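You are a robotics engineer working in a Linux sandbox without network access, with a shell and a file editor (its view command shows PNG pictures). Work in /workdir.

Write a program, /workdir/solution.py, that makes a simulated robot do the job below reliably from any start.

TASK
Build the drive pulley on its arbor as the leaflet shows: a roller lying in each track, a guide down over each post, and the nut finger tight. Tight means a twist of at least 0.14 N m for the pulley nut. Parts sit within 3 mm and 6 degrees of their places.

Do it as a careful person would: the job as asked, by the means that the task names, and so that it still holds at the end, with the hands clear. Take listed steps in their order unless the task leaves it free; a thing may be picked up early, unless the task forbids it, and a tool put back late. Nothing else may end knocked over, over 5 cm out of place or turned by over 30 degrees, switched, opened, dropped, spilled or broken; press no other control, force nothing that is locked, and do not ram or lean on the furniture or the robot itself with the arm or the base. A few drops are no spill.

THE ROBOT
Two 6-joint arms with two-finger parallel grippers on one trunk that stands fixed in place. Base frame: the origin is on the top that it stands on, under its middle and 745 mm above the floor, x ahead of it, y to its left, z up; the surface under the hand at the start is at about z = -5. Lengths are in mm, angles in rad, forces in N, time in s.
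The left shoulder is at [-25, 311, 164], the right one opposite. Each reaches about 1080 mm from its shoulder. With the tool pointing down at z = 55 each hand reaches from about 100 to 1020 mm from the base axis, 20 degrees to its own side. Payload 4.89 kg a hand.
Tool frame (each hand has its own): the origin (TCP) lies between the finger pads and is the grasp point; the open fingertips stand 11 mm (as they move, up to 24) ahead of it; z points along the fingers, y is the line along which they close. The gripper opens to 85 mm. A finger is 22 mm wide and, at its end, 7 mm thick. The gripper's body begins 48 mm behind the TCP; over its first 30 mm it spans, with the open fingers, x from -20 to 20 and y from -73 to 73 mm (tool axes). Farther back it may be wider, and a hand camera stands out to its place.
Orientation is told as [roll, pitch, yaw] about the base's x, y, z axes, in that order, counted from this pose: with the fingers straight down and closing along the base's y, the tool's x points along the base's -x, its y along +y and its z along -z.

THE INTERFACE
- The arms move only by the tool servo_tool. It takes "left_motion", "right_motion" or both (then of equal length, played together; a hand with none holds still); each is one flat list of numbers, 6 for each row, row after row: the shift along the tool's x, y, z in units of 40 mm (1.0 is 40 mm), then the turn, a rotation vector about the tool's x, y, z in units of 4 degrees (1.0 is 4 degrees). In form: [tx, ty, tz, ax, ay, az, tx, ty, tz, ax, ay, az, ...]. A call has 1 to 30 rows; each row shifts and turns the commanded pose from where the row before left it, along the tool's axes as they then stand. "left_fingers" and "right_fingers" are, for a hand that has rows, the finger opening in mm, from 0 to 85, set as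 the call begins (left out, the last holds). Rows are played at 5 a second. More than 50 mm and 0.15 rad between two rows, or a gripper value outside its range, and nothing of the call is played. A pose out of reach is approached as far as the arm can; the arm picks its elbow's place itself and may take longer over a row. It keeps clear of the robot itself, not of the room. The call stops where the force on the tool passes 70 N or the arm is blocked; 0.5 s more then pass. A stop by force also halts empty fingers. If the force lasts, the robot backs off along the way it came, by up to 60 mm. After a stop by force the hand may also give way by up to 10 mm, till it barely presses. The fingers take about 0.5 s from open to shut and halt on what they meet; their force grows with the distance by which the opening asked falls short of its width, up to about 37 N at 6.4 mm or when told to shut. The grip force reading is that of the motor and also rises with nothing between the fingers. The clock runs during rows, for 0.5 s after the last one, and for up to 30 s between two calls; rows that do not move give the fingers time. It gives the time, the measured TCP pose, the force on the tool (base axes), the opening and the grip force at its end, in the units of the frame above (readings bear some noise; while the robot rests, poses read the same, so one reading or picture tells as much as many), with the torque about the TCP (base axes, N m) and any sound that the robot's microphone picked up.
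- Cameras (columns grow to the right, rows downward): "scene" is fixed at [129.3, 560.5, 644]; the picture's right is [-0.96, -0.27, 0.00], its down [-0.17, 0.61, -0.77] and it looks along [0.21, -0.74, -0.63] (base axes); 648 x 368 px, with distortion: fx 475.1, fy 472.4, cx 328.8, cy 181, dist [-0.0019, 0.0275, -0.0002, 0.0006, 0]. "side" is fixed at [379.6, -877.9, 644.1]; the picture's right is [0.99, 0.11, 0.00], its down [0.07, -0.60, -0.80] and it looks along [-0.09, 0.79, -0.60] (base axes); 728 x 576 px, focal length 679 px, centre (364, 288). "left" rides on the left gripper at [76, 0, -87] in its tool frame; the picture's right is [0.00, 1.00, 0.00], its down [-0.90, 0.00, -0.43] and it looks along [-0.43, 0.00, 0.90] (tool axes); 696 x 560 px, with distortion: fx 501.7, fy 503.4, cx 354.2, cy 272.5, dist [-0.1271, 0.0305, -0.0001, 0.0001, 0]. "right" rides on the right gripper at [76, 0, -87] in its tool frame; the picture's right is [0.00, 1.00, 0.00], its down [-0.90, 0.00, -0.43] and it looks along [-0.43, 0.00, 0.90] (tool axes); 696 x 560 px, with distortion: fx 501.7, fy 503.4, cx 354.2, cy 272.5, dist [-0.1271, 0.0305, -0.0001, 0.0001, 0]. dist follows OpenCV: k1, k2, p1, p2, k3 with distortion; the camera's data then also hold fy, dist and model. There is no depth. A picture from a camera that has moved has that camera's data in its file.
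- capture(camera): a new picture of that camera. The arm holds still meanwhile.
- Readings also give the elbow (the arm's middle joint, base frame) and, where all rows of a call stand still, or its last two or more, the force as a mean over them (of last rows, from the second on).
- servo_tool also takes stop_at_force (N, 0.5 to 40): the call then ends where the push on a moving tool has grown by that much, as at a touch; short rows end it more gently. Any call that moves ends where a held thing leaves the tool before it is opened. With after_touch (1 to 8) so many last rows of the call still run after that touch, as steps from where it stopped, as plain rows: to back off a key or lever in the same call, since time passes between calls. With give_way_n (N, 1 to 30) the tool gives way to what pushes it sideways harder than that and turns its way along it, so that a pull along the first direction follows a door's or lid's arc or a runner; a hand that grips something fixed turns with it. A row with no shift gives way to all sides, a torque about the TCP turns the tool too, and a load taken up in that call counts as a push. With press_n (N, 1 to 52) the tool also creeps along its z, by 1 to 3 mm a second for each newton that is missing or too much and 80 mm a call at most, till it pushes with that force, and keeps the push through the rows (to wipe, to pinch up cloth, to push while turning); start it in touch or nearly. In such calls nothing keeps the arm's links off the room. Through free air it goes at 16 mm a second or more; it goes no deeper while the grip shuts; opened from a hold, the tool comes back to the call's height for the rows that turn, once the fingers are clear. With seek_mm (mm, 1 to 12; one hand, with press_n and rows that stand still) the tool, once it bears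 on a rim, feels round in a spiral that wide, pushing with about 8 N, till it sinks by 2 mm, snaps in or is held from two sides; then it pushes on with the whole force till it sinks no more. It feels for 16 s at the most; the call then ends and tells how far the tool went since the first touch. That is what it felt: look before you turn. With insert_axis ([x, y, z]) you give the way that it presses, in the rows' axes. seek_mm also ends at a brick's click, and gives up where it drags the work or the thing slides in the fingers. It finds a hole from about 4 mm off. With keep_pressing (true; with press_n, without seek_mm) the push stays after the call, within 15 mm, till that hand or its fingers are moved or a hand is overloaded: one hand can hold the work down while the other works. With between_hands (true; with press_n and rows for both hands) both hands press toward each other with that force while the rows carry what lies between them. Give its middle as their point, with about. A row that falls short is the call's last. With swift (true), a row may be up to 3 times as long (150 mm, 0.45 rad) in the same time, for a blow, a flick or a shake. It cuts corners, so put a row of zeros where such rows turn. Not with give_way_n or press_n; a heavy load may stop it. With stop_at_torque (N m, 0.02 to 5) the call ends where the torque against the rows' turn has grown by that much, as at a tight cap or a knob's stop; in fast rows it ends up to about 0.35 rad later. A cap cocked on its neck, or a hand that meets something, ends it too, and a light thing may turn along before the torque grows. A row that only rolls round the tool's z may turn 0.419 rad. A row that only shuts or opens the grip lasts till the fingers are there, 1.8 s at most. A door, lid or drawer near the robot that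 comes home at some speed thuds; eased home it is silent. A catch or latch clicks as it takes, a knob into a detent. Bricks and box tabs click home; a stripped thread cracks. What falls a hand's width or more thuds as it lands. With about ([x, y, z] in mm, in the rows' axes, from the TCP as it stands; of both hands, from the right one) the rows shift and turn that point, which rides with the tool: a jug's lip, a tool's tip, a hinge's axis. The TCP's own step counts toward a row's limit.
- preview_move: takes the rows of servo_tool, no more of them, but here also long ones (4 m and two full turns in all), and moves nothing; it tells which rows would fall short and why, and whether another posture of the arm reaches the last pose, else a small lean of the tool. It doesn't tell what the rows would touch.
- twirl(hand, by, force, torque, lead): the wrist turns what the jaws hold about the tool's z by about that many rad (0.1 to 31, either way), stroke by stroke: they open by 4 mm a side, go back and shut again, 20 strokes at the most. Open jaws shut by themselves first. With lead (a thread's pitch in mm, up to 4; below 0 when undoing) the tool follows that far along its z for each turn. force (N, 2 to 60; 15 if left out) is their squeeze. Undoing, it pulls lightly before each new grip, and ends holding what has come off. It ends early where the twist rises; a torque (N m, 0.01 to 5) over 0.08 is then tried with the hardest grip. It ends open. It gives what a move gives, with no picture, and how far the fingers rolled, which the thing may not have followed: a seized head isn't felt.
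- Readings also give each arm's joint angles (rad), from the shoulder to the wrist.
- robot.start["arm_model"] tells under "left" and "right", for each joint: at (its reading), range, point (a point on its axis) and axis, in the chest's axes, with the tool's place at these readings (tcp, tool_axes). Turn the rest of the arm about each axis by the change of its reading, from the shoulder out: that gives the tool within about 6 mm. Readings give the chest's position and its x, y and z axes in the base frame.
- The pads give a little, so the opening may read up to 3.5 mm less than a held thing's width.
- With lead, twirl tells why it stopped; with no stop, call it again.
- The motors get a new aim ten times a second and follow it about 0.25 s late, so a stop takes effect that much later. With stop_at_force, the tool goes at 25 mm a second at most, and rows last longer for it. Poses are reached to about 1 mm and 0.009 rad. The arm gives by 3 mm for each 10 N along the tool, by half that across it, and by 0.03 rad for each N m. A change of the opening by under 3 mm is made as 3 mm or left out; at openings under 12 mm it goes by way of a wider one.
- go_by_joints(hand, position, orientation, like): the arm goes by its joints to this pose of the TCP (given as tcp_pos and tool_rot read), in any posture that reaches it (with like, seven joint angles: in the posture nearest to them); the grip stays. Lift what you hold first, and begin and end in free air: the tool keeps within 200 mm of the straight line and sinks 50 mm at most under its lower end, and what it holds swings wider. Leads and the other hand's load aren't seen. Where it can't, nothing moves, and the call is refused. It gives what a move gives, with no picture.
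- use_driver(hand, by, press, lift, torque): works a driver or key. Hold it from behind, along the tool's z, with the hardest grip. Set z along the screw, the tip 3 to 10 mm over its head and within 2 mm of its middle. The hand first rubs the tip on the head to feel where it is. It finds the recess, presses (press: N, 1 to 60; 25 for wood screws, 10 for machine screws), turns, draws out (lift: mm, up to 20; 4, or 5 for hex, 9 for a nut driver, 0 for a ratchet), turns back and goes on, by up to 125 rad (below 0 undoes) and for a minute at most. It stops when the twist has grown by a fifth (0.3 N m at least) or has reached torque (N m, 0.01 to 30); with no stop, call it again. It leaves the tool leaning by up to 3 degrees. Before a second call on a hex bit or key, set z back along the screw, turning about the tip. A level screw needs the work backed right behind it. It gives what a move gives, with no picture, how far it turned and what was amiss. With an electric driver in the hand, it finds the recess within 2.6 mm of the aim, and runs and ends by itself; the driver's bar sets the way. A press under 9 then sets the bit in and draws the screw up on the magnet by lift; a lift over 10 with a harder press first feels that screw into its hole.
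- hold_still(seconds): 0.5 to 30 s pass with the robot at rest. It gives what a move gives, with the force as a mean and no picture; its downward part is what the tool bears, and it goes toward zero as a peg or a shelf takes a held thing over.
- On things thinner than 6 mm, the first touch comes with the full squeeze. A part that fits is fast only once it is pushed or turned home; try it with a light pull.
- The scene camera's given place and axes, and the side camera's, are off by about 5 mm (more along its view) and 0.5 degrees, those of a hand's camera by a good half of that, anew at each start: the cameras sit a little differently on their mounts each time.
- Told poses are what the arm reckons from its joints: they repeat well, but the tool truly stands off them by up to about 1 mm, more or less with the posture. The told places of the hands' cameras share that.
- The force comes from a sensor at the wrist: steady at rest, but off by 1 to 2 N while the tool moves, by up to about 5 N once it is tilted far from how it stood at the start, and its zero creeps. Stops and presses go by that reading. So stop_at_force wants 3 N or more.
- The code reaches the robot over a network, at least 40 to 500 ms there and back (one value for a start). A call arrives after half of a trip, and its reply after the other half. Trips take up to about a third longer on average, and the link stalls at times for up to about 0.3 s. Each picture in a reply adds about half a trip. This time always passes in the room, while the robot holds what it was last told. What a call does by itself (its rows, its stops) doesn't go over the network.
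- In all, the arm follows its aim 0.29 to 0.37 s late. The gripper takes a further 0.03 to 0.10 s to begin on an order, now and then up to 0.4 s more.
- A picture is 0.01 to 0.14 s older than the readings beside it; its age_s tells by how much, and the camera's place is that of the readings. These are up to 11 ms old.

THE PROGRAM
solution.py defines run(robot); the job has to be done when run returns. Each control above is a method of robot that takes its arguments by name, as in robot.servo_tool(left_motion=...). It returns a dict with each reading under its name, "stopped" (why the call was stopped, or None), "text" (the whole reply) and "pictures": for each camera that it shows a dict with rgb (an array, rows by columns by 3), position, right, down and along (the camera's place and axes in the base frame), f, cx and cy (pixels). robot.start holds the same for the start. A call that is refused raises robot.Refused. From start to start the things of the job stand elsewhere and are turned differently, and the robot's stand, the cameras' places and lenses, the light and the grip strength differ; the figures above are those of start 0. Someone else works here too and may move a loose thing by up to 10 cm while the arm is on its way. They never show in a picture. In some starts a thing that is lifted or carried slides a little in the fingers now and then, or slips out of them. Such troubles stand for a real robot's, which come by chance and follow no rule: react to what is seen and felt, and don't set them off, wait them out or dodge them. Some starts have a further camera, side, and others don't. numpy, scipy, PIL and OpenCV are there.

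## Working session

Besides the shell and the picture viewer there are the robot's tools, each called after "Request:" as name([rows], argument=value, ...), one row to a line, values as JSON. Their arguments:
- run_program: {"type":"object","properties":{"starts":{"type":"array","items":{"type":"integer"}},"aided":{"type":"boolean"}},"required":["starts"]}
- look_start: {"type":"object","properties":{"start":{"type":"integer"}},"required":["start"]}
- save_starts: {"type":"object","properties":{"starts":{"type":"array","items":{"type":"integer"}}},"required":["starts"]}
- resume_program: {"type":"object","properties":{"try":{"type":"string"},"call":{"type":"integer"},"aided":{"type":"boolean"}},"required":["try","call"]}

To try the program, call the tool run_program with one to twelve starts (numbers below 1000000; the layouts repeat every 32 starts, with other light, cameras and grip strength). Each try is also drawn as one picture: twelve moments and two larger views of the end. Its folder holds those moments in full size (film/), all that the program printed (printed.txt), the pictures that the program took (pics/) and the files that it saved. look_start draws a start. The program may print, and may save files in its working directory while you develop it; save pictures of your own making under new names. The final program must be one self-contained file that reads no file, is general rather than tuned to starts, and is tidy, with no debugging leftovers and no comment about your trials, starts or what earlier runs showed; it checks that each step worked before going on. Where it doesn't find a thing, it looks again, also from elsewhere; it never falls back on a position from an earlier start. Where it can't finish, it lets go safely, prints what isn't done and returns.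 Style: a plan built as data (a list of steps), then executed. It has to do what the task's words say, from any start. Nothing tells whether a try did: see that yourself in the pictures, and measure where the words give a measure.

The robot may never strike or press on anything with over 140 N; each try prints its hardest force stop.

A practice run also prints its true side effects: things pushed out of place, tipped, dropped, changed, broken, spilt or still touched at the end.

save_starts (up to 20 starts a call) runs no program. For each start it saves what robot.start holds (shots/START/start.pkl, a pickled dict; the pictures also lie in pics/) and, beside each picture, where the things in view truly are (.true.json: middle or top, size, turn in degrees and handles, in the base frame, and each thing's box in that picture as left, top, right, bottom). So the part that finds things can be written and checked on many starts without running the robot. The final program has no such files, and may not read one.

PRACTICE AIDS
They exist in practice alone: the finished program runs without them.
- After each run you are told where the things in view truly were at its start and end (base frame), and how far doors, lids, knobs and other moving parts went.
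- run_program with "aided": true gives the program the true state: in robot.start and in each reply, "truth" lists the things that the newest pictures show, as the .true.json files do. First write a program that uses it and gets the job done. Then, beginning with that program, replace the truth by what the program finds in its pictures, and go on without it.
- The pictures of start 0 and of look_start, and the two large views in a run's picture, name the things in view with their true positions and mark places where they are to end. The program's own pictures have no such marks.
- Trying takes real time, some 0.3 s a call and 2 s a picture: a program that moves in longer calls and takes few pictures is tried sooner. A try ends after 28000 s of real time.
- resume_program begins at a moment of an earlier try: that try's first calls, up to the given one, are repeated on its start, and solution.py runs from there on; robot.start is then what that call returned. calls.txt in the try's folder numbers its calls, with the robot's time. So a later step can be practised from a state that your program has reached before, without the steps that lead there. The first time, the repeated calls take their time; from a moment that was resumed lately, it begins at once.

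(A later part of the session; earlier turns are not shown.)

View /workdir/view/a.png

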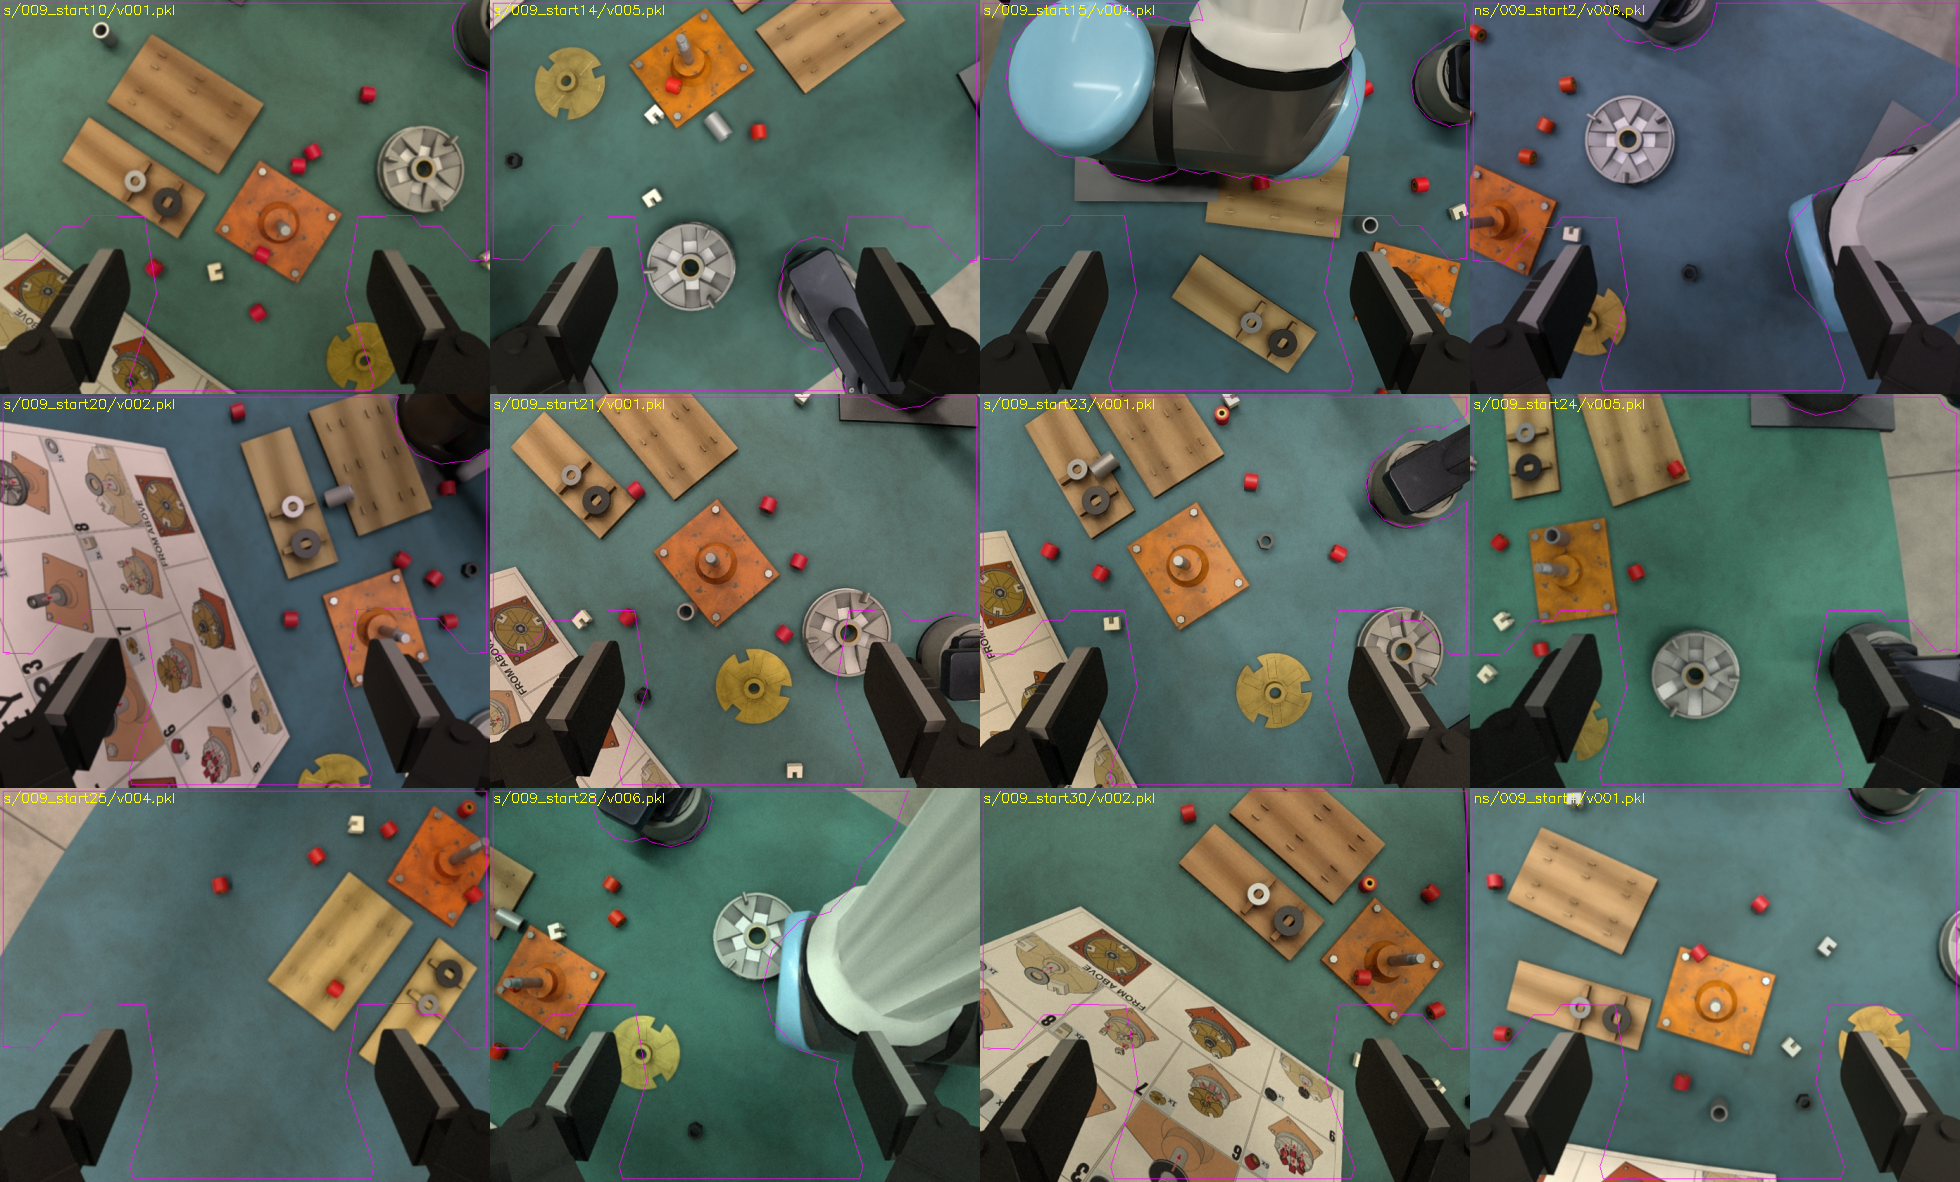

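```bash
cd /workdir && ls -la . src dev runs | head -100 && wc -l src/* dev/*
```

```text
.:
total 76
drwxr-xr-x  9 agent agent  4096 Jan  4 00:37 .
drwxr-xr-x 22 root  root   4096 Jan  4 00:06 ..
drwxr-xr-x  2 agent agent  4096 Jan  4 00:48 dev
drwxr-xr-x  2 agent agent  4096 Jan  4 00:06 pics
drwxr-xr-x 21 agent agent  4096 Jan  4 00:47 runs
drwxr-xr-x 42 agent agent  4096 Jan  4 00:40 shots
-rw-r--r--  1 agent agent 34234 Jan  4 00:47 solution.py
drwxr-xr-x  2 agent agent  4096 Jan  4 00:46 src
drwxr-xr-x  3 agent agent  4096 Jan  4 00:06 start0
drwxr-xr-x  2 agent agent  4096 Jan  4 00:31 view

dev:
total 68
drwxr-xr-x 2 agent agent 4096 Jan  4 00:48 .
drwxr-xr-x 9 agent agent 4096 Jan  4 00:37 ..
-rw-r--r-- 1 agent agent 1861 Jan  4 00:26 base.py
-rw-r--r-- 1 agent agent  672 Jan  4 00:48 data.py
-rw-r--r-- 1 agent agent 1304 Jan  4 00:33 e1.py
-rw-r--r-- 1 agent agent  637 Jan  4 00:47 e2.py
-rw-r--r-- 1 agent agent 2236 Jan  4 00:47 hooks.py
-rw-r--r-- 1 agent agent 3144 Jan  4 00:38 m2.py
-rw-r--r-- 1 agent agent  200 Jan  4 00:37 mL.npy
-rw-r--r-- 1 agent agent  200 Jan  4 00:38 mL2.npy
-rw-r--r-- 1 agent agent  200 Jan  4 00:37 mR.npy
-rw-r--r-- 1 agent agent 6107 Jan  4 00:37 measure.py
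-rw-r--r-- 1 agent agent 1186 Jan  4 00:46 mock.py
-rw-r--r-- 1 agent agent  796 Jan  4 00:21 sheet.py
-rw-r--r-- 1 agent agent  735 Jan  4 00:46 t.py
-rw-r--r-- 1 agent agent  255 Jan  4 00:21 truth.py

runs:
total 84
drwxr-xr-x 21 agent agent 4096 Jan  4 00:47 .
drwxr-xr-x  9 agent agent 4096 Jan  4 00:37 ..
drwxr-xr-x  3 agent agent 4096 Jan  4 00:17 002_start1
drwxr-xr-x  4 agent agent 4096 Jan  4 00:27 004_start0
drwxr-xr-x  4 agent agent 4096 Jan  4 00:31 005_start11
drwxr-xr-x  4 agent agent 4096 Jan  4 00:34 006_start0
drwxr-xr-x  4 agent agent 4096 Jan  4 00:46 008_start0
drwxr-xr-x  4 agent agent 4096 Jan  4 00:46 008_start25
drwxr-xr-x  4 agent agent 4096 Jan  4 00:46 008_start8
drwxr-xr-x  4 agent agent 4096 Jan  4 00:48 009_start10
drwxr-xr-x  4 agent agent 4096 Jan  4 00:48 009_start14
drwxr-xr-x  4 agent agent 4096 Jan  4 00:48 009_start15
drwxr-xr-x  4 agent agent 4096 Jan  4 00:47 009_start2
drwxr-xr-x  4 agent agent 4096 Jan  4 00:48 009_start20
drwxr-xr-x  4 agent agent 4096 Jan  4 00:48 009_start21
drwxr-xr-x  4 agent agent 4096 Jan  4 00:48 009_start23
drwxr-xr-x  4 agent agent 4096 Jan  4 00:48 009_start24
drwxr-xr-x  4 agent agent 4096 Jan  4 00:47 009_start25
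drwxr-xr-x  4 agent agent 4096 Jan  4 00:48 009_start28
drwxr-xr-x  4 agent agent 4096 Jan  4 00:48 009_start30
drwxr-xr-x  4 agent agent 4096 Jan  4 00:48 009_start4

src:
total 44
drwxr-xr-x 2 agent agent  4096 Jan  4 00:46 .
drwxr-xr-x 9 agent agent  4096 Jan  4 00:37 ..
-rw-r--r-- 1 agent agent  8343 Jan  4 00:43 10_geom.py
-rw-r--r-- 1 agent agent  7261 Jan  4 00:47 20_arm.py
-rw-r--r-- 1 agent agent  3786 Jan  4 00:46 30_view.py
-rw-r--r-- 1 agent agent 11971 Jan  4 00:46 50_rig.py
  208 src/10_geom.py
  135 src/20_arm.py
   75 src/30_view.py
  237 src/50_rig.py
   40 dev/base.py
   12 dev/data.py
   26 dev/e1.py
   10 dev/e2.py
   41 dev/hooks.py
   45 dev/m2.py
    1 dev/mL.npy
    2 dev/mL2.npy
    1 dev/mR.npy
   99 dev/measure.py
   20 dev/mock.py
   15 dev/sheet.py
   10 dev/t.py
    7 dev/truth.py
  984 total
```

```bash
cd /workdir && cat src/10_geom.py src/20_arm.py
```

```text
import itertools
from dataclasses import dataclass, field

import cv2
import numpy as np
from scipy import ndimage
from scipy.spatial.transform import Rotation

X, Y, Z = np.eye(3)
PI = np.pi


# ---------------------------------------------------------------- poses

def turn(vector):
    """The rotation matrix of a rotation vector."""
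    return cv2.Rodrigues(np.asarray(vector, float))[0]


def turn_of(matrix):
    """The rotation vector of a rotation matrix."""
    return Rotation.from_matrix(matrix).as_rotvec()


def pose(position=(0, 0, 0), axes=None):
    result = np.eye(4)
    result[:3, 3] = position
    if axes is not None:
        result[:3, :3] = axes
    return result


def inverse(frame):
    return pose(-frame[:3, 3] @ frame[:3, :3], frame[:3, :3].T)


def shifted(frame, offset):
    return pose(offset) @ frame


def spun(angle):
    return pose(axes=turn(Z * angle))


def carry_points(frame, points):
    return points @ frame[:3, :3].T + frame[:3, 3]


def local_points(frame, points):
    return (points - frame[:3, 3]) @ frame[:3, :3]


def length(vectors):
    return np.linalg.norm(vectors, axis=-1)


def unit(vectors):
    return vectors / np.maximum(length(vectors), 1e-9)[..., None]


def heading(vector):
    return np.arctan2(vector[1], vector[0])


def wrapped(angle):
    return (angle + PI) % (2 * PI) - PI


# ---------------------------------------------------------------- shapes

def circle(radius, corners=72, at=(0, 0), phase=0.0):
    angles = phase + np.arange(corners) * 2 * PI / corners
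    return np.c_[np.cos(angles), np.sin(angles)] * radius + at


def rectangle(x0, x1, y0, y1):
    return np.array([[x0, y0], [x1, y0], [x1, y1], [x0, y1]], float)


class Slab:
    """An outline (anticlockwise), with an optional round bore, drawn out between two heights."""

    def __init__(self, outline, low, high, bore=0.0, frame=None, rims=(True, True)):
        self.loops = [np.asarray(outline, float)] + ([circle(bore)[::-1]] if bore else [])
        self.low, self.high, self.rims = low, high, rims
        self.frame = pose() if frame is None else frame
        span = np.ptp(self.loops[0], axis=0)
        border = 0.3 * span.max() + 5
        self.cell = (span.max() + 2 * border) / 500
        self.corner = self.loops[0].min(0) - border
        inside = np.zeros(((span + 2 * border) / self.cell).astype(int)[::-1] + 1, np.uint8)
        drawn = [np.round((loop - self.corner) / self.cell * 16).astype(np.int32) for loop in self.loops]
        cv2.fillPoly(inside, drawn, 1, shift=4)
        self.field = self.cell * (cv2.distanceTransform(1 - inside, cv2.DIST_L2, 5)
                                  - cv2.distanceTransform(inside, cv2.DIST_L2, 5) + inside)

    def distance(self, points):
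        """Signed distances of points from the surface."""
        points = local_points(self.frame, points)
        cells = (points[..., :2] - self.corner) / self.cell
        kept = np.clip(cells, 0, np.array(self.field.shape[::-1]) - 1)
        index = np.rint(kept).astype(int)
        across = self.field[index[..., 1], index[..., 0]] + length(cells - kept) * self.cell
        along = np.maximum(self.low - points[..., 2], points[..., 2] - self.high)
        return np.where((across > 0) & (along > 0), np.hypot(across, along), np.maximum(across, along))

    def edges(self, eye, spacing):
        """Points and tangents on the edges that face the eye."""
        eye = local_points(self.frame, eye)
        points, tangents = [], []
        for loop in self.loops:
            sides = np.roll(loop, -1, 0) - loop
            ways = unit(sides)
            facing = np.sum(ways[:, ::-1] * [1, -1] * (eye[:2] - loop), 1) > 0
            ends = np.cumsum(length(sides))
            steps = np.arange(spacing / 2, ends[-1], spacing)
            side = np.searchsorted(ends, steps)
            flat = loop[side] + sides[side] - ways[side] * (ends[side] - steps)[:, None]
            faces = (self.low, eye[2] < self.low), (self.high, eye[2] > self.high)
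            for height, face_shows in itertools.compress(faces, self.rims):
                shown = facing[side] | face_shows
                points.append(np.c_[flat, np.full(len(flat), height)][shown])
                tangents.append(np.c_[ways[side], np.zeros(len(flat))][shown])
            heights = np.arange(self.low + spacing / 2, self.high, spacing)
            for corner in loop[facing != np.roll(facing, 1)]:
                points.append(np.c_[np.tile(corner, (len(heights), 1)), heights])
                tangents.append(np.tile(Z, (len(heights), 1)))
        return carry_points(self.frame, np.vstack(points)), np.vstack(tangents) @ self.frame[:3, :3].T


def post(radius, low, high, bore=0.0, rims=(False, True)):
    return Slab(circle(radius), low, high, bore, rims=rims)


def slotted(back, half_width):
    """A guide's outline: its slot opens towards +x."""
    side = np.array([[back, -half_width], [8, -half_width], [8, -3], [-0.4, -3]])
    return np.vstack([side, side[::-1] * [1, -1]])


def notched_disc():
    """The ramp plate's outline: one of its three notches opens towards +x."""
    edge = np.arcsin(7.9 / 51)
    arc = np.linspace(edge, 2 * PI / 3 - edge, 24)
    third = np.vstack([[[36, -7.9], [36, 7.9]], 51 * np.c_[np.cos(arc), np.sin(arc)]])
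    return np.vstack([third @ turn(Z * k * 2 * PI / 3)[:2, :2].T for k in range(3)])


@dataclass(eq=False)
class Kind:
    """What is known of a sort of thing. Its z axis is its own axis, pointing up in the finished pulley."""
    name: str
    colour: str
    slabs: list
    folds: int                                     # symmetry about z; 0 if it is round
    filling: list = field(default_factory=list)    # solid too, but with no edges to be relied on

    def __post_init__(self):
        self.hull = np.vstack([carry_points(s.frame, np.c_[s.loops[0], np.full(len(s.loops[0]), height)])
                               for s in self.slabs + self.filling for height in (s.low, s.high)])
        self.radius = length(self.hull).max()

    def distance(self, points):
        return np.min([slab.distance(points) for slab in self.slabs + self.filling], axis=0)


BOARD = 8.0
COLLAR_TOP, SHOULDER, ARBOR_TIP = 31.0, 79.5, 97.5
THREAD_PITCH = 1.75
WEDGE_TOP, TRACK_FLOOR = 22.0, 13.5
SIDEWAYS = pose(axes=turn(X * PI / 2))

ARBOR = Kind("arbor", "orange",
             [Slab(rectangle(-55, 55, -65, 65), 0, BOARD), post(20, 15, COLLAR_TOP),
              post(7, COLLAR_TOP, SHOULDER, rims=(False, False)), post(5, 95, ARBOR_TIP)], 2,
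             [post(25, BOARD, 11), post(22, 11, 15), post(5.5, SHOULDER, 95)]
             + [Slab(circle(5.8, 12, (x, y)), BOARD, 12) for x in (-45, 45) for y in (-55, 55)])
LEAFLET = Kind("leaflet", "white",
               [Slab([[-97, 0], [97, 0], [97, 3], [60, 265], [55, 265]], -210, 210, frame=SIDEWAYS)], 1)
ROLLER_BOARD = Kind("roller board", "wood", [Slab(rectangle(-95, 95, -55, 55), 0, BOARD)], 2)
RING_BOARD = Kind("ring board", "wood", [Slab(rectangle(-95, 95, -35, 35), 0, BOARD)], 2)
SPACER = Kind("black spacer ring", "black", [Slab(circle(19), -1.5, 1.5, 7.5)], 0)
BUSH = Kind("steel bush", "grey", [Slab(circle(11), -17.2, 17.2, 7.5)], 0)
HALF = Kind("pulley half", "grey",
            [Slab(circle(57), 0, 4.4, 11.4), post(56.3, 4.4, 24, 53.1), post(17.5, WEDGE_TOP, 27.2, 11.4)]
            + [Slab(rectangle(42.3, 55.9, -2.45, 2.45), 24, 41.5, frame=spun(k * 2 * PI / 3), rims=(False, True))
               for k in range(3)], 3, [post(53.5, 4.4, WEDGE_TOP, 11.4)])
ROLLER = Kind("roller weight", "red", [Slab(circle(10), -8.5, 8.5)], 0)
PLATE = Kind("ramp plate", "brass", [Slab(notched_disc(), 0, 2.5, 7.4), post(13.3, 2.5, 12.3, 7.4)], 3)
GUIDE = Kind("nylon guide", "white",
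             [Slab(slotted(-8, 10), 0.2, 8.5), Slab(slotted(-4.6, 7.2), -7, 0.2, rims=(True, False))], 1,
             [Slab(slotted(-3.6, 6.2), -8.5, -7)])
WASHER = Kind("pulley washer", "grey", [Slab(circle(14), -1.25, 1.25, 6.5)], 0)
NUT = Kind("pulley nut", "black", [Slab(circle(10.97, 6, phase=PI / 6), -6, 6, 6.2)], 6)


@dataclass(eq=False)
class Thing:
    kind: Kind
    frame: np.ndarray
    fitted: bool = False    # it is on the arbor

    @property
    def place(self):
        return self.frame[:3, 3]

    def distance(self, points):
        return self.kind.distance(local_points(self.frame, points))


# ---------------------------------------------------------------- the arms

FINGERS_DOWN = np.diag([-1.0, 1.0, -1.0])
CAMERA_TILT = 0.444
CAMERA_PLACE = np.array([76.0, 0.0, -87.0])
CAMERA_AXIS = np.array([-np.sin(CAMERA_TILT), 0.0, np.cos(CAMERA_TILT)])
UPPER_ARM, FOREARM, SIDE_OFFSET, WRIST_LINK, TOOL_LENGTH = 425.0, 392.0, 134.0, 100.0, 242.0
WIDE_OPEN = 85.0


class Setback(Exception):
    """A step did not go as it should."""


def fingertip(opening):
    """How far the fingertips stand ahead of the TCP."""
    return np.interp(opening, [0, 20, 28, 38, 50, 70, 85], [24.1, 24.0, 23.6, 22.6, 20.8, 16.0, 10.7])


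def grid(xs, ys, zs):
    return np.stack(np.meshgrid(xs, ys, zs), -1).reshape(-1, 3).astype(float)


def balls(centres, radius):
    return np.concatenate([centres, np.full(centres.shape[:-1] + (1,), float(radius))], -1)


def capsule(start, end, radius, count):
    return balls(np.moveaxis(np.linspace(start, end, count), 0, -2), radius)


def hand_balls(opening):
    """The gripper as balls (x, y, z, radius) in the tool frame."""
    across = np.linspace(-11, 11, 7)
    finger = np.vstack([balls(grid(across * 0.85, [0, 3.3, 6.6], [0]), 0),
                        balls(grid(across, [0, 6.8], [-3]), 0),
                        balls(grid(across[::2], [0, 6.5, 13], [-8, -14, -21, -29, -37]), 0),
                        capsule([-8, 11, -50], [-8, 24, -54], 11, 2), capsule([8, 11, -50], [8, 24, -54], 11, 2)])
    finger[:, :3] += [0, opening / 2, fingertip(opening)]
    finger = np.vstack([finger, capsule([0, opening / 2 + 20, fingertip(opening) - 64], [0, 56, -76], 18, 3)])
    return np.vstack([finger, finger * [1, -1, 1, 1], capsule([0, -18, -70], [0, 18, -70], 22, 3),
                      capsule([0, 0, -120], [0, 0, -180], 41, 3), capsule([82, 0, -101], [55, 0, -115], 20, 2),
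                      capsule([-44, 0, -97], [-44, 0, -112], 21, 2)])


MAST = np.vstack([capsule([0, 0, 10], [0, 0, 50], 55, 3), capsule([-80, 0, 100], [55, 0, 92], 34, 6),
                  capsule([-15, 0, 120], [-160, 0, 740], 30, 20), capsule([-130, 0, 840], [-100, 0, 840], 80, 2)])


def gap_between(these, those):
    """The least gap between two sets of balls, for each pose."""
    offsets = these[..., :, None, :3] - those[..., None, :, :3]
    return (length(offsets) - these[..., :, None, 3] - those[..., None, :, 3]).min((-1, -2))


class Arm:
    """One arm's state and kinematics. A posture is (swing, reach, height, pitch, lean, spin) of its wrist."""

    def __init__(self, name, start):
        self.name = name
        self.base = np.add(start["chest position"], start["arm_model"][name]["point"][0])
        self.mirror = np.array([1, -np.sign(self.base[1]), 1])
        self.mount = np.zeros(6)    # how its camera sits off its told place
        self.load = None            # the held Thing, with its frame in the tool's
        self.read(start)
        self.aim = self.tool

    def read(self, reply):
        axes = Rotation.from_euler("xyz", reply[self.name + "_tool_rot"]).as_matrix() @ FINGERS_DOWN
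        self.tool = pose(reply[self.name + "_tcp_pos"], axes)
        self.opening = reply[self.name + "_opening"]
        self.force = np.array(reply[self.name + "_force"])
        self.torque = np.array(reply[self.name + "_ft_torque"])

    @staticmethod
    def _axes(swing, pitch):
        ahead = np.stack([np.cos(swing), np.sin(swing), 0 * swing], -1)
        link = ahead * np.cos(pitch)[..., None] - Z * np.sin(pitch)[..., None]
        return ahead, np.cross(Z, ahead), link

    def posture(self, tools):
        along, side = tools[..., :3, 2] * self.mirror, tools[..., :3, 0] * self.mirror
        wrist = (tools[..., :3, 3] - self.base) * self.mirror - TOOL_LENGTH * along
        reach = np.sqrt(np.maximum(wrist[..., 0] ** 2 + wrist[..., 1] ** 2 - SIDE_OFFSET ** 2, 1))
        swing = wrapped(np.arctan2(wrist[..., 1], wrist[..., 0]) - np.arctan2(SIDE_OFFSET, reach))
        pitch = np.arctan2(-along[..., 0] * np.cos(swing) - along[..., 1] * np.sin(swing), -along[..., 2])
        _, inward, link = self._axes(swing, pitch)
        lean = np.arcsin(np.clip(-np.sum(along * inward, -1), -1, 1))
        spin = np.arctan2(np.sum(side * np.cross(link, along), -1), -np.sum(side * link, -1))
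        return np.stack([swing, reach, wrist[..., 2], pitch, lean, spin], -1)

    def tools(self, postures):
        swing, reach, height, pitch, lean, spin = np.moveaxis(postures[..., None], -2, 0)
        ahead, inward, link = self._axes(swing[..., 0], pitch[..., 0])
        along = -np.cross(link, inward) * np.cos(lean) - inward * np.sin(lean)
        side = -link * np.cos(spin) + np.cross(link, along) * np.sin(spin)
        place = ahead * reach + inward * SIDE_OFFSET + Z * height + TOOL_LENGTH * along
        side, along = side * self.mirror, along * self.mirror
        result = np.tile(np.eye(4), postures.shape[:-1] + (1, 1))
        result[..., :3, :] = np.stack([side, np.cross(along, side), along, place * self.mirror + self.base], -1)
        return result

    def reaches(self, tools):
        swing, reach, height, pitch, lean, spin = np.moveaxis(self.posture(tools), -1, 0)
        span = np.hypot(reach - WRIST_LINK * np.cos(pitch), height + WRIST_LINK * np.sin(pitch))
        return ((abs(swing) < 2.9) & (reach > 120) & (span > 160) & (span < UPPER_ARM + FOREARM - 10)
                & (abs(lean) < 1.2) & (abs(spin) < 2.95))

    def link_balls(self, tools):
        """The links as balls, for each tool pose: those up to the elbow, the forearm, and the wrist."""
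        swing, reach, height, pitch = np.moveaxis(self.posture(tools)[..., :4, None], -2, 0)
        ahead, inward, link = self._axes(swing[..., 0], pitch[..., 0])
        ahead, inward, link = ahead * self.mirror, inward * self.mirror, link * self.mirror
        wrist = self.base + ahead * reach + Z * height + inward * SIDE_OFFSET
        reach, height = reach - WRIST_LINK * np.cos(pitch), height + WRIST_LINK * np.sin(pitch)
        span = np.hypot(reach, height)
        cosine = (UPPER_ARM ** 2 + span ** 2 - FOREARM ** 2) / (2 * UPPER_ARM * span)
        slope = np.arctan2(reach, height) - np.arccos(np.clip(cosine, -1, 1))
        base = self.base + 0 * ahead
        elbow = base + UPPER_ARM * (ahead * np.sin(slope) + Z * np.cos(slope))
        end, along = base + ahead * reach + Z * height, tools[..., :3, 2]
        upper = [capsule(base - 155 * Z, base - 125 * Z, 72, 2), capsule(base - 90 * Z, base + 25 * Z, 62, 4),
                 capsule(base + 50 * inward, base + 155 * inward, 62, 4),
                 capsule(base + 138 * inward, elbow + 138 * inward, 52, 10),
                 capsule(elbow + 20 * inward, elbow + 150 * inward, 60, 4)]
        lower = [capsule(end - 15 * inward, end + 125 * inward, 42, 4), capsule(wrist - 110 * link, wrist, 42, 3),
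                 capsule(wrist - 25 * along, wrist + 35 * along, 42, 2)]
        return np.concatenate(upper, -2), capsule(elbow, end, 42, 10), np.concatenate(lower, -2)

    def all_balls(self, tool):
        hand = hand_balls(WIDE_OPEN)
        hand = np.vstack([hand[hand[:, 3] > 0], capsule([0, -48, 0], [0, 48, 0], 22, 3)])
        return np.vstack([*self.link_balls(tool), np.c_[carry_points(tool, hand[:, :3]), hand[:, 3]]])
```

```bash
cd /workdir && cat src/30_view.py src/50_rig.py
```

```text
# ---------------------------------------------------------------- pictures

class View:
    """A picture of a hand camera."""

    def __init__(self, picture, arm, bodies):
        self.arm = arm
        self.rgb = np.asarray(picture["rgb"], np.uint8)
        self.size = np.array(self.rgb.shape[1::-1])
        axes = np.array([picture["right"], picture["down"], picture["along"]]).T
        self.told = pose(picture["position"], Rotation.from_matrix(axes).as_matrix())
        self.focal = np.array([picture["f"], picture.get("fy", picture["f"])])
        self.centre = np.array([picture["cx"], picture["cy"]])
        self.distortion = np.array(picture.get("dist", np.zeros(5)), float)
        self.tones = cv2.GaussianBlur(16 * np.sqrt(self.rgb.astype(np.float32) + 4), (0, 0), 0.7)
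        self.open = self._unhidden(bodies)

    def camera(self, mount=None):
        mount = self.arm.mount if mount is None else mount
        return self.told @ pose(mount[:3], turn(mount[3:]))

    @property
    def eye(self):
        return self.camera()[:3, 3]

    def project(self, points, mount=None):
        seen = local_points(self.camera(mount), points)
        flat = np.clip(seen[..., :2] / np.maximum(seen[..., 2:], 1), -4, 4)
        square = np.minimum(np.sum(flat ** 2, -1, keepdims=True), 2)
        k1, k2, p1, p2, k3 = self.distortion
        bent = (flat * (1 + square * (k1 + square * (k2 + square * k3)))
                + 2 * flat[..., :1] * flat[..., 1:] * [p1, p2] + (square + 2 * flat ** 2) * [p2, p1])
        return bent * self.focal + self.centre

    def on_level(self, pixels, height):
        """Where the rays through these pixels meet a level plane."""
        lens = np.array([[self.focal[0], 0, self.centre[0]], [0, self.focal[1], self.centre[1]], [0, 0, 1]])
        pixels = np.array(pixels, float)
        flat = cv2.undistortPoints(pixels.reshape(-1, 1, 2), lens, self.distortion).reshape(-1, 2)
        rays = np.c_[flat, np.ones(len(flat))] @ self.camera()[:3, :3].T
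        points = self.eye + rays * (height - self.eye[2]) / np.minimum(rays[:, 2:], -0.05)
        return points.reshape(pixels.shape[:-1] + (3,))

    def at(self, image, pixels):
        index = np.clip(np.rint(pixels).astype(int), 0, self.size - 1)
        return image[index[..., 1], index[..., 0]]

    def shows(self, points):
        return self.at(self.open, self.project(points))

    def scale(self, point):
        """Pixels for each millimetre at a point."""
        return self.focal[0] / length(point - self.eye)

    def _unhidden(self, bodies):
        """The pixels that neither the fingers nor the rest of the robot cover."""
        mask = np.zeros(self.rgb.shape[:2], np.uint8)
        mask[4:-4, 4:-4] = 1
        gap, tip = self.arm.opening / 2, fingertip(self.arm.opening)
        slack = 1.5 if self.arm.mount.any() else 6
        for side in (-1, 1):
            for half_width, thickness, back, front in ((11, 7, -40, 0), (11, 14, -40, -7), (20, 45, -65, -38)):
                corners = grid([-half_width - slack, half_width + slack],
                               side * (gap + np.array([-slack, thickness + slack])), [tip + back, tip + front + slack])
                outline = self.project(carry_points(self.arm.tool, corners)).astype(np.int32)
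                cv2.fillConvexPoly(mask, cv2.convexHull(outline), 0)
        seen = local_points(self.camera(), bodies[:, :3])
        for ball in bodies[seen[:, 2] > bodies[:, 3] + 10]:
            towards = unit(ball[:3] - self.eye)
            across = unit(np.cross(towards, self.told[:3, 0]))
            rim = ball[:3] + circle(ball[3] + 3, 12) @ np.array([across, np.cross(towards, across)])
            cv2.fillConvexPoly(mask, self.project(rim).astype(np.int32), 0)
        return mask.astype(bool)


# ---------------------------------------------------------------- moving about

BODY_MARGIN, ROOM_MARGIN, TRAVEL_MARGIN = 6.0, 12.0, 14.0
PARKINGS = [(swing, reach, 430.0, 0.0, 0.0, 0.0) for swing, reach in
            ((-1.2, 380), (-0.8, 380), (-1.7, 380), (-0.4, 380), (-2.3, 380), (0.0, 360), (-2.8, 380), (0.35, 340),
             (0.7, 340))]


def line(start, end, step=45.0, swing=0.14):
    """Poses along a straight line, without the first."""
    rotation = turn_of(start[:3, :3].T @ end[:3, :3])
    shift = end[:3, 3] - start[:3, 3]
    count = max(1, int(np.ceil(max(length(shift) / step, length(rotation) / swing))))
    return [pose(start[:3, 3] + shift * k / count, start[:3, :3] @ turn(rotation * k / count))
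            for k in range(1, count + 1)]


def rows_through(start, tools):
    rows = []
    for before, after in zip([start, *tools], tools):
        step = inverse(before) @ after
        rows += [*step[:3, 3] / 40, *np.degrees(turn_of(step[:3, :3])) / 4]
    return [float(value) for value in rows]


def spaced(tools, step, swing):
    """Thins a dense path out to rows that are no longer than given, and shorter at its ends."""
    shifts = length(np.diff(tools[:, :3, 3], axis=0))
    turns = np.linalg.norm(np.diff(tools[:, :3, :3], axis=0), axis=(1, 2)) / np.sqrt(2)
    progress = np.r_[0, np.cumsum(np.maximum(shifts / step, turns / swing))]
    paces = np.r_[0.5, np.ones(max(0, int(np.ceil(progress[-1] - 1.4)))), 0.6, 0.3]
    marks = np.cumsum(paces)[:-1] * progress[-1] / paces.sum()
    return tools[np.unique(np.r_[np.searchsorted(progress, marks), len(tools) - 1])]


class Rig:
    """The robot, and what it knows of the room."""

    def __init__(self, robot):
        self.robot = robot
        self.arms = [Arm(name, robot.start) for name in ("right", "left")]
        self.active = self.arms[0]
        self.parked = set()
        self.things = []
        self.table = -5.0         # roughly; it is measured on the arbor's base
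        self.unseen_up_to = 275.0    # anything may stand this high until the table has been looked over
        self.wall = None          # (outward direction, distance)

    def other(self, arm):
        return self.arms[1 - self.arms.index(arm)]

    def note(self, reply):
        for arm in self.arms:
            arm.read(reply)
        return reply

    # ---- clearances

    def robot_room(self, arm, tools, opening):
        """The room to spare from the mast, the arm's own links, the wall and the leaflet, for each pose."""
        upper, forearm, wrist = arm.link_balls(tools)
        hand = self._hand(arm, tools, opening, coarse=True)
        whole = np.concatenate([upper[:, 6:], forearm, wrist, hand], 1)
        room = np.min([gap_between(whole, MAST), gap_between(np.concatenate([wrist, hand], 1), upper),
                       gap_between(hand, forearm[:, :-1])], axis=0) - BODY_MARGIN
        if self.wall is not None:
            room = np.minimum(room, (self.wall[1] - whole[..., :3] @ self.wall[0] - whole[..., 3])[:, 8:].min(1))
        for thing in self.things:
            if thing.kind is LEAFLET:
                room = np.minimum(room, (thing.distance(whole[..., :3]) - whole[..., 3]).min(1) - ROOM_MARGIN)
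        return np.where(arm.reaches(tools), room, -np.inf)

    def room_from_other(self, arm, tools, opening, other_tool):
        whole = np.concatenate([*arm.link_balls(tools), self._hand(arm, tools, opening, coarse=True)], 1)
        return gap_between(whole, self.other(arm).all_balls(other_tool)) - BODY_MARGIN

    def gap_to_things(self, arm, tools, opening, ignore=(), table_slack=0.0):
        """The gap between the hand, with its load, and the things on the table, for each pose."""
        hand = np.concatenate([self._hand(arm, tools, opening), arm.link_balls(tools)[2]], 1)
        gaps = hand[..., 2] - hand[..., 3] - self.table - self.unseen_up_to + table_slack
        for thing in self.things:
            near = length(hand[..., :3] - thing.place) - hand[..., 3] < thing.kind.radius + 20
            if thing not in ignore and near.any():
                gaps[near] = np.minimum(gaps[near], thing.distance(hand[near][:, :3]) - hand[near][:, 3])
        return gaps.min(1)

    @staticmethod
    def _hand(arm, tools, opening, coarse=False):
        hand = hand_balls(opening)
        if arm.load:
            hull = arm.load.kind.hull
            hand = np.vstack([hand, balls(carry_points(arm.load.frame, hull[::1 + len(hull) // 90]), 0)])
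        if coarse:
            hand = np.vstack([hand[hand[:, 3] > 0], hand[hand[:, 3] == 0][::9]])
        places = np.einsum("nij,mj->nmi", tools[:, :3, :3], hand[:, :3]) + tools[:, None, :3, 3]
        return np.concatenate([places, np.broadcast_to(hand[:, 3:], places.shape[:2] + (1,))], -1)

    # ---- routes

    def route(self, arm, goal, opening, other_tool):
        """The lowest clear way from the arm's aim to a pose, or None."""
        def rooms(tools):
            robot = np.minimum(self.robot_room(arm, tools, opening),
                               self.room_from_other(arm, tools, opening, other_tool))
            return np.array([robot.min(), self.gap_to_things(arm, tools, opening).min() - TRAVEL_MARGIN])

        ends = np.array([arm.aim, goal])
        needed = np.minimum(rooms(ends) - 2, [8, 0])
        heights = ends[:, 2, 3]
        share = np.linspace(0, 1, 600)
        for rise, bulge in itertools.product((None, 0, 35, 75, 130, 200, 290), (0, -80, 80, -170, 170)):
            lifted = ends.copy()
            if rise is not None:
                lifted[:, 2, 3] = heights.max() + rise
            postures = np.linspace(*arm.posture(lifted), len(share))
            postures[:, 1] += bulge * np.sin(PI * share)
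            across = arm.tools(postures)
            across[:, 2, 3] = np.linspace(*lifted[:, 2, 3], len(share))
            path = np.concatenate([np.linspace(ends[0], lifted[0], 200), across, np.linspace(lifted[1], ends[1], 200)])
            if arm.reaches(path[200:]).all() and (rooms(spaced(path, 20, 0.12)) >= needed).all():
                return list(spaced(path, 36 if arm.load else 45, 0.135))
        return None

    def accepts(self, arm, tools):
        """Whether the robot's own check lets the arm pass through these poses."""
        tools = tools[::-(1 + len(tools) // 30)][::-1]
        try:
            reply = self.robot.preview_move(**{arm.name + "_motion": rows_through(arm.aim, tools)})
        except self.robot.Refused:
            return False
        return not any("would fall short" in key for key in reply)

    def stands_for(self, arm, tools, opening):
        """The poses in which the other arm may wait while this one takes the given poses."""
        other = self.other(arm)
        stands = other.tools(np.array(PARKINGS))
        stands = list(stands[self.robot_room(other, stands, other.opening) > 15]) if self.wall else []
        if other in self.parked or not stands:
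            stands.insert(0, other.aim)
        return [stand for stand in stands if self.room_from_other(arm, np.array(tools), opening, stand).min() > 0]

    def travel(self, arm, goal, then=(), fingers=None, sight=None):
        """Goes to a pose, with room left for the poses that follow. Tells whether there was a way."""
        other = self.other(arm)
        opening = arm.opening if fingers is None else fingers
        for stand in self.stands_for(arm, [goal, *then], opening):
            if sight is not None and gap_between(sight, other.all_balls(stand)) < 0:
                continue
            way = self.route(arm, goal, opening, stand)
            if way is None:
                continue
            if stand is not other.aim:
                aside = self.route(other, stand, other.opening, arm.aim)
                if aside is None or not self.accepts(other, aside):
                    continue
                self.move(other, aside)
                self.parked.add(other)
            if not self.accepts(arm, way + list(then)):
                return False
            self.active = arm
            self.parked.discard(arm)
            self.move(arm, way + [goal], fingers)
            return True
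        return False

    # ---- motion

    def play(self, arm, tools, fingers=None, **options):
        """Plays rows through the given poses. Gives the reason if they were stopped."""
        if fingers is not None:
            options[arm.name + "_fingers"] = float(fingers)
        for first in range(0, len(tools), 30):
            batch = tools[first:first + 30]
            options[arm.name + "_motion"] = rows_through(arm.aim, batch)
            reply = self.note(self.robot.servo_tool(**options))
            before, arm.aim = arm.aim, batch[-1]
            if reply["stopped"] and "row's line" in reply["stopped"]:
                way = unit(batch[-1][:3, 3] - before[:3, 3])
                arm.aim = shifted(arm.aim, way * (way @ (arm.tool[:3, 3] - arm.aim[:3, 3])))
            elif reply["stopped"] or length(arm.tool[:3, 3] - arm.aim[:3, 3]) > 4 + 0.4 * length(arm.force):
                arm.aim = arm.tool
                return reply["stopped"] or "the arm fell short"
            if reply["stopped"]:
                return reply["stopped"]
        return None

    def move(self, arm, tools, fingers=None):
        stopped = self.play(arm, tools, fingers)
        if stopped:
            raise Setback(stopped)

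    def set_fingers(self, arm, opening):
        self.play(arm, [arm.aim] * 3, opening)

    # ---- looking

    def snap(self, arm):
        picture = self.robot.capture(camera=arm.name)["pictures"][arm.name]
        other = self.other(arm)
        return View(picture, arm, np.vstack([MAST, other.all_balls(other.tool), arm.link_balls(arm.tool)[0]]))

    def look_at(self, target, distance, arms=None, like=None, unlike=(), spot=18.0):
        """Takes a picture of a point from above: with a tool turned as `like`, if possible, and from
        elsewhere than the eyes `unlike`. Gives None if no hand can get a clear sight of it."""
        leans = [0 * Z] + [turn(Z * k * PI / 4) @ X * lean for lean in (0.25, 0.5, 0.75) for k in range(8)]
        axes = np.array([turn(lean) @ turn(Z * k * PI / 6) @ FINGERS_DOWN @ turn(Y * CAMERA_TILT)
                         for lean in leans for k in range(12)])
        eyes = target - distance * axes @ CAMERA_AXIS
        tools = np.array([pose(eye - axis @ CAMERA_PLACE, axis) for eye, axis in zip(eyes, axes)])
        cost = 4 * np.repeat(length(np.array(leans)), 12) + 1.5 * np.arccos(np.clip(-axes[:, 2, 2], -1, 1))
        if like is not None:
            cost = 10 * np.linalg.norm(axes - like, axis=(1, 2))
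        for eye in unlike:
            cost += 12 * np.maximum(0, 0.45 - length(unit(eyes - target) - unit(eye - target)))
        choices = []
        for arm in arms or self.arms:
            spin = abs(arm.posture(tools)[:, 5] - arm.posture(arm.aim)[5])
            choices += [(cost[k] + 0.2 * spin[k] + 1.2 * (arm is not self.active), k, arm)
                        for k in np.flatnonzero(arm.reaches(tools))]
        tries = 0
        for _, k, arm in sorted(choices, key=lambda choice: choice[0]):
            tool = tools[k:k + 1]
            sight = np.linspace([*target + 10 * Z, spot], [*eyes[k], 0], 14)
            in_the_way = [thing.distance(sight[2:, :3]) - sight[2:, 3] for thing in self.things
                          if length(thing.place[:2] - target[:2]) > 15 and thing.kind.radius > 50]
            if (self.robot_room(arm, tool, WIDE_OPEN) < 8 or self.gap_to_things(arm, tool, WIDE_OPEN) < TRAVEL_MARGIN
                    or gap_between(sight, np.vstack([MAST, arm.link_balls(tool[0])[0]])) < 0
                    or np.min(in_the_way, initial=0) < -4):
                continue
            if self.travel(arm, tools[k], fingers=WIDE_OPEN, sight=sight):
                return self.snap(arm)
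            tries += 1
            if tries == 25:
                break
        return None
```

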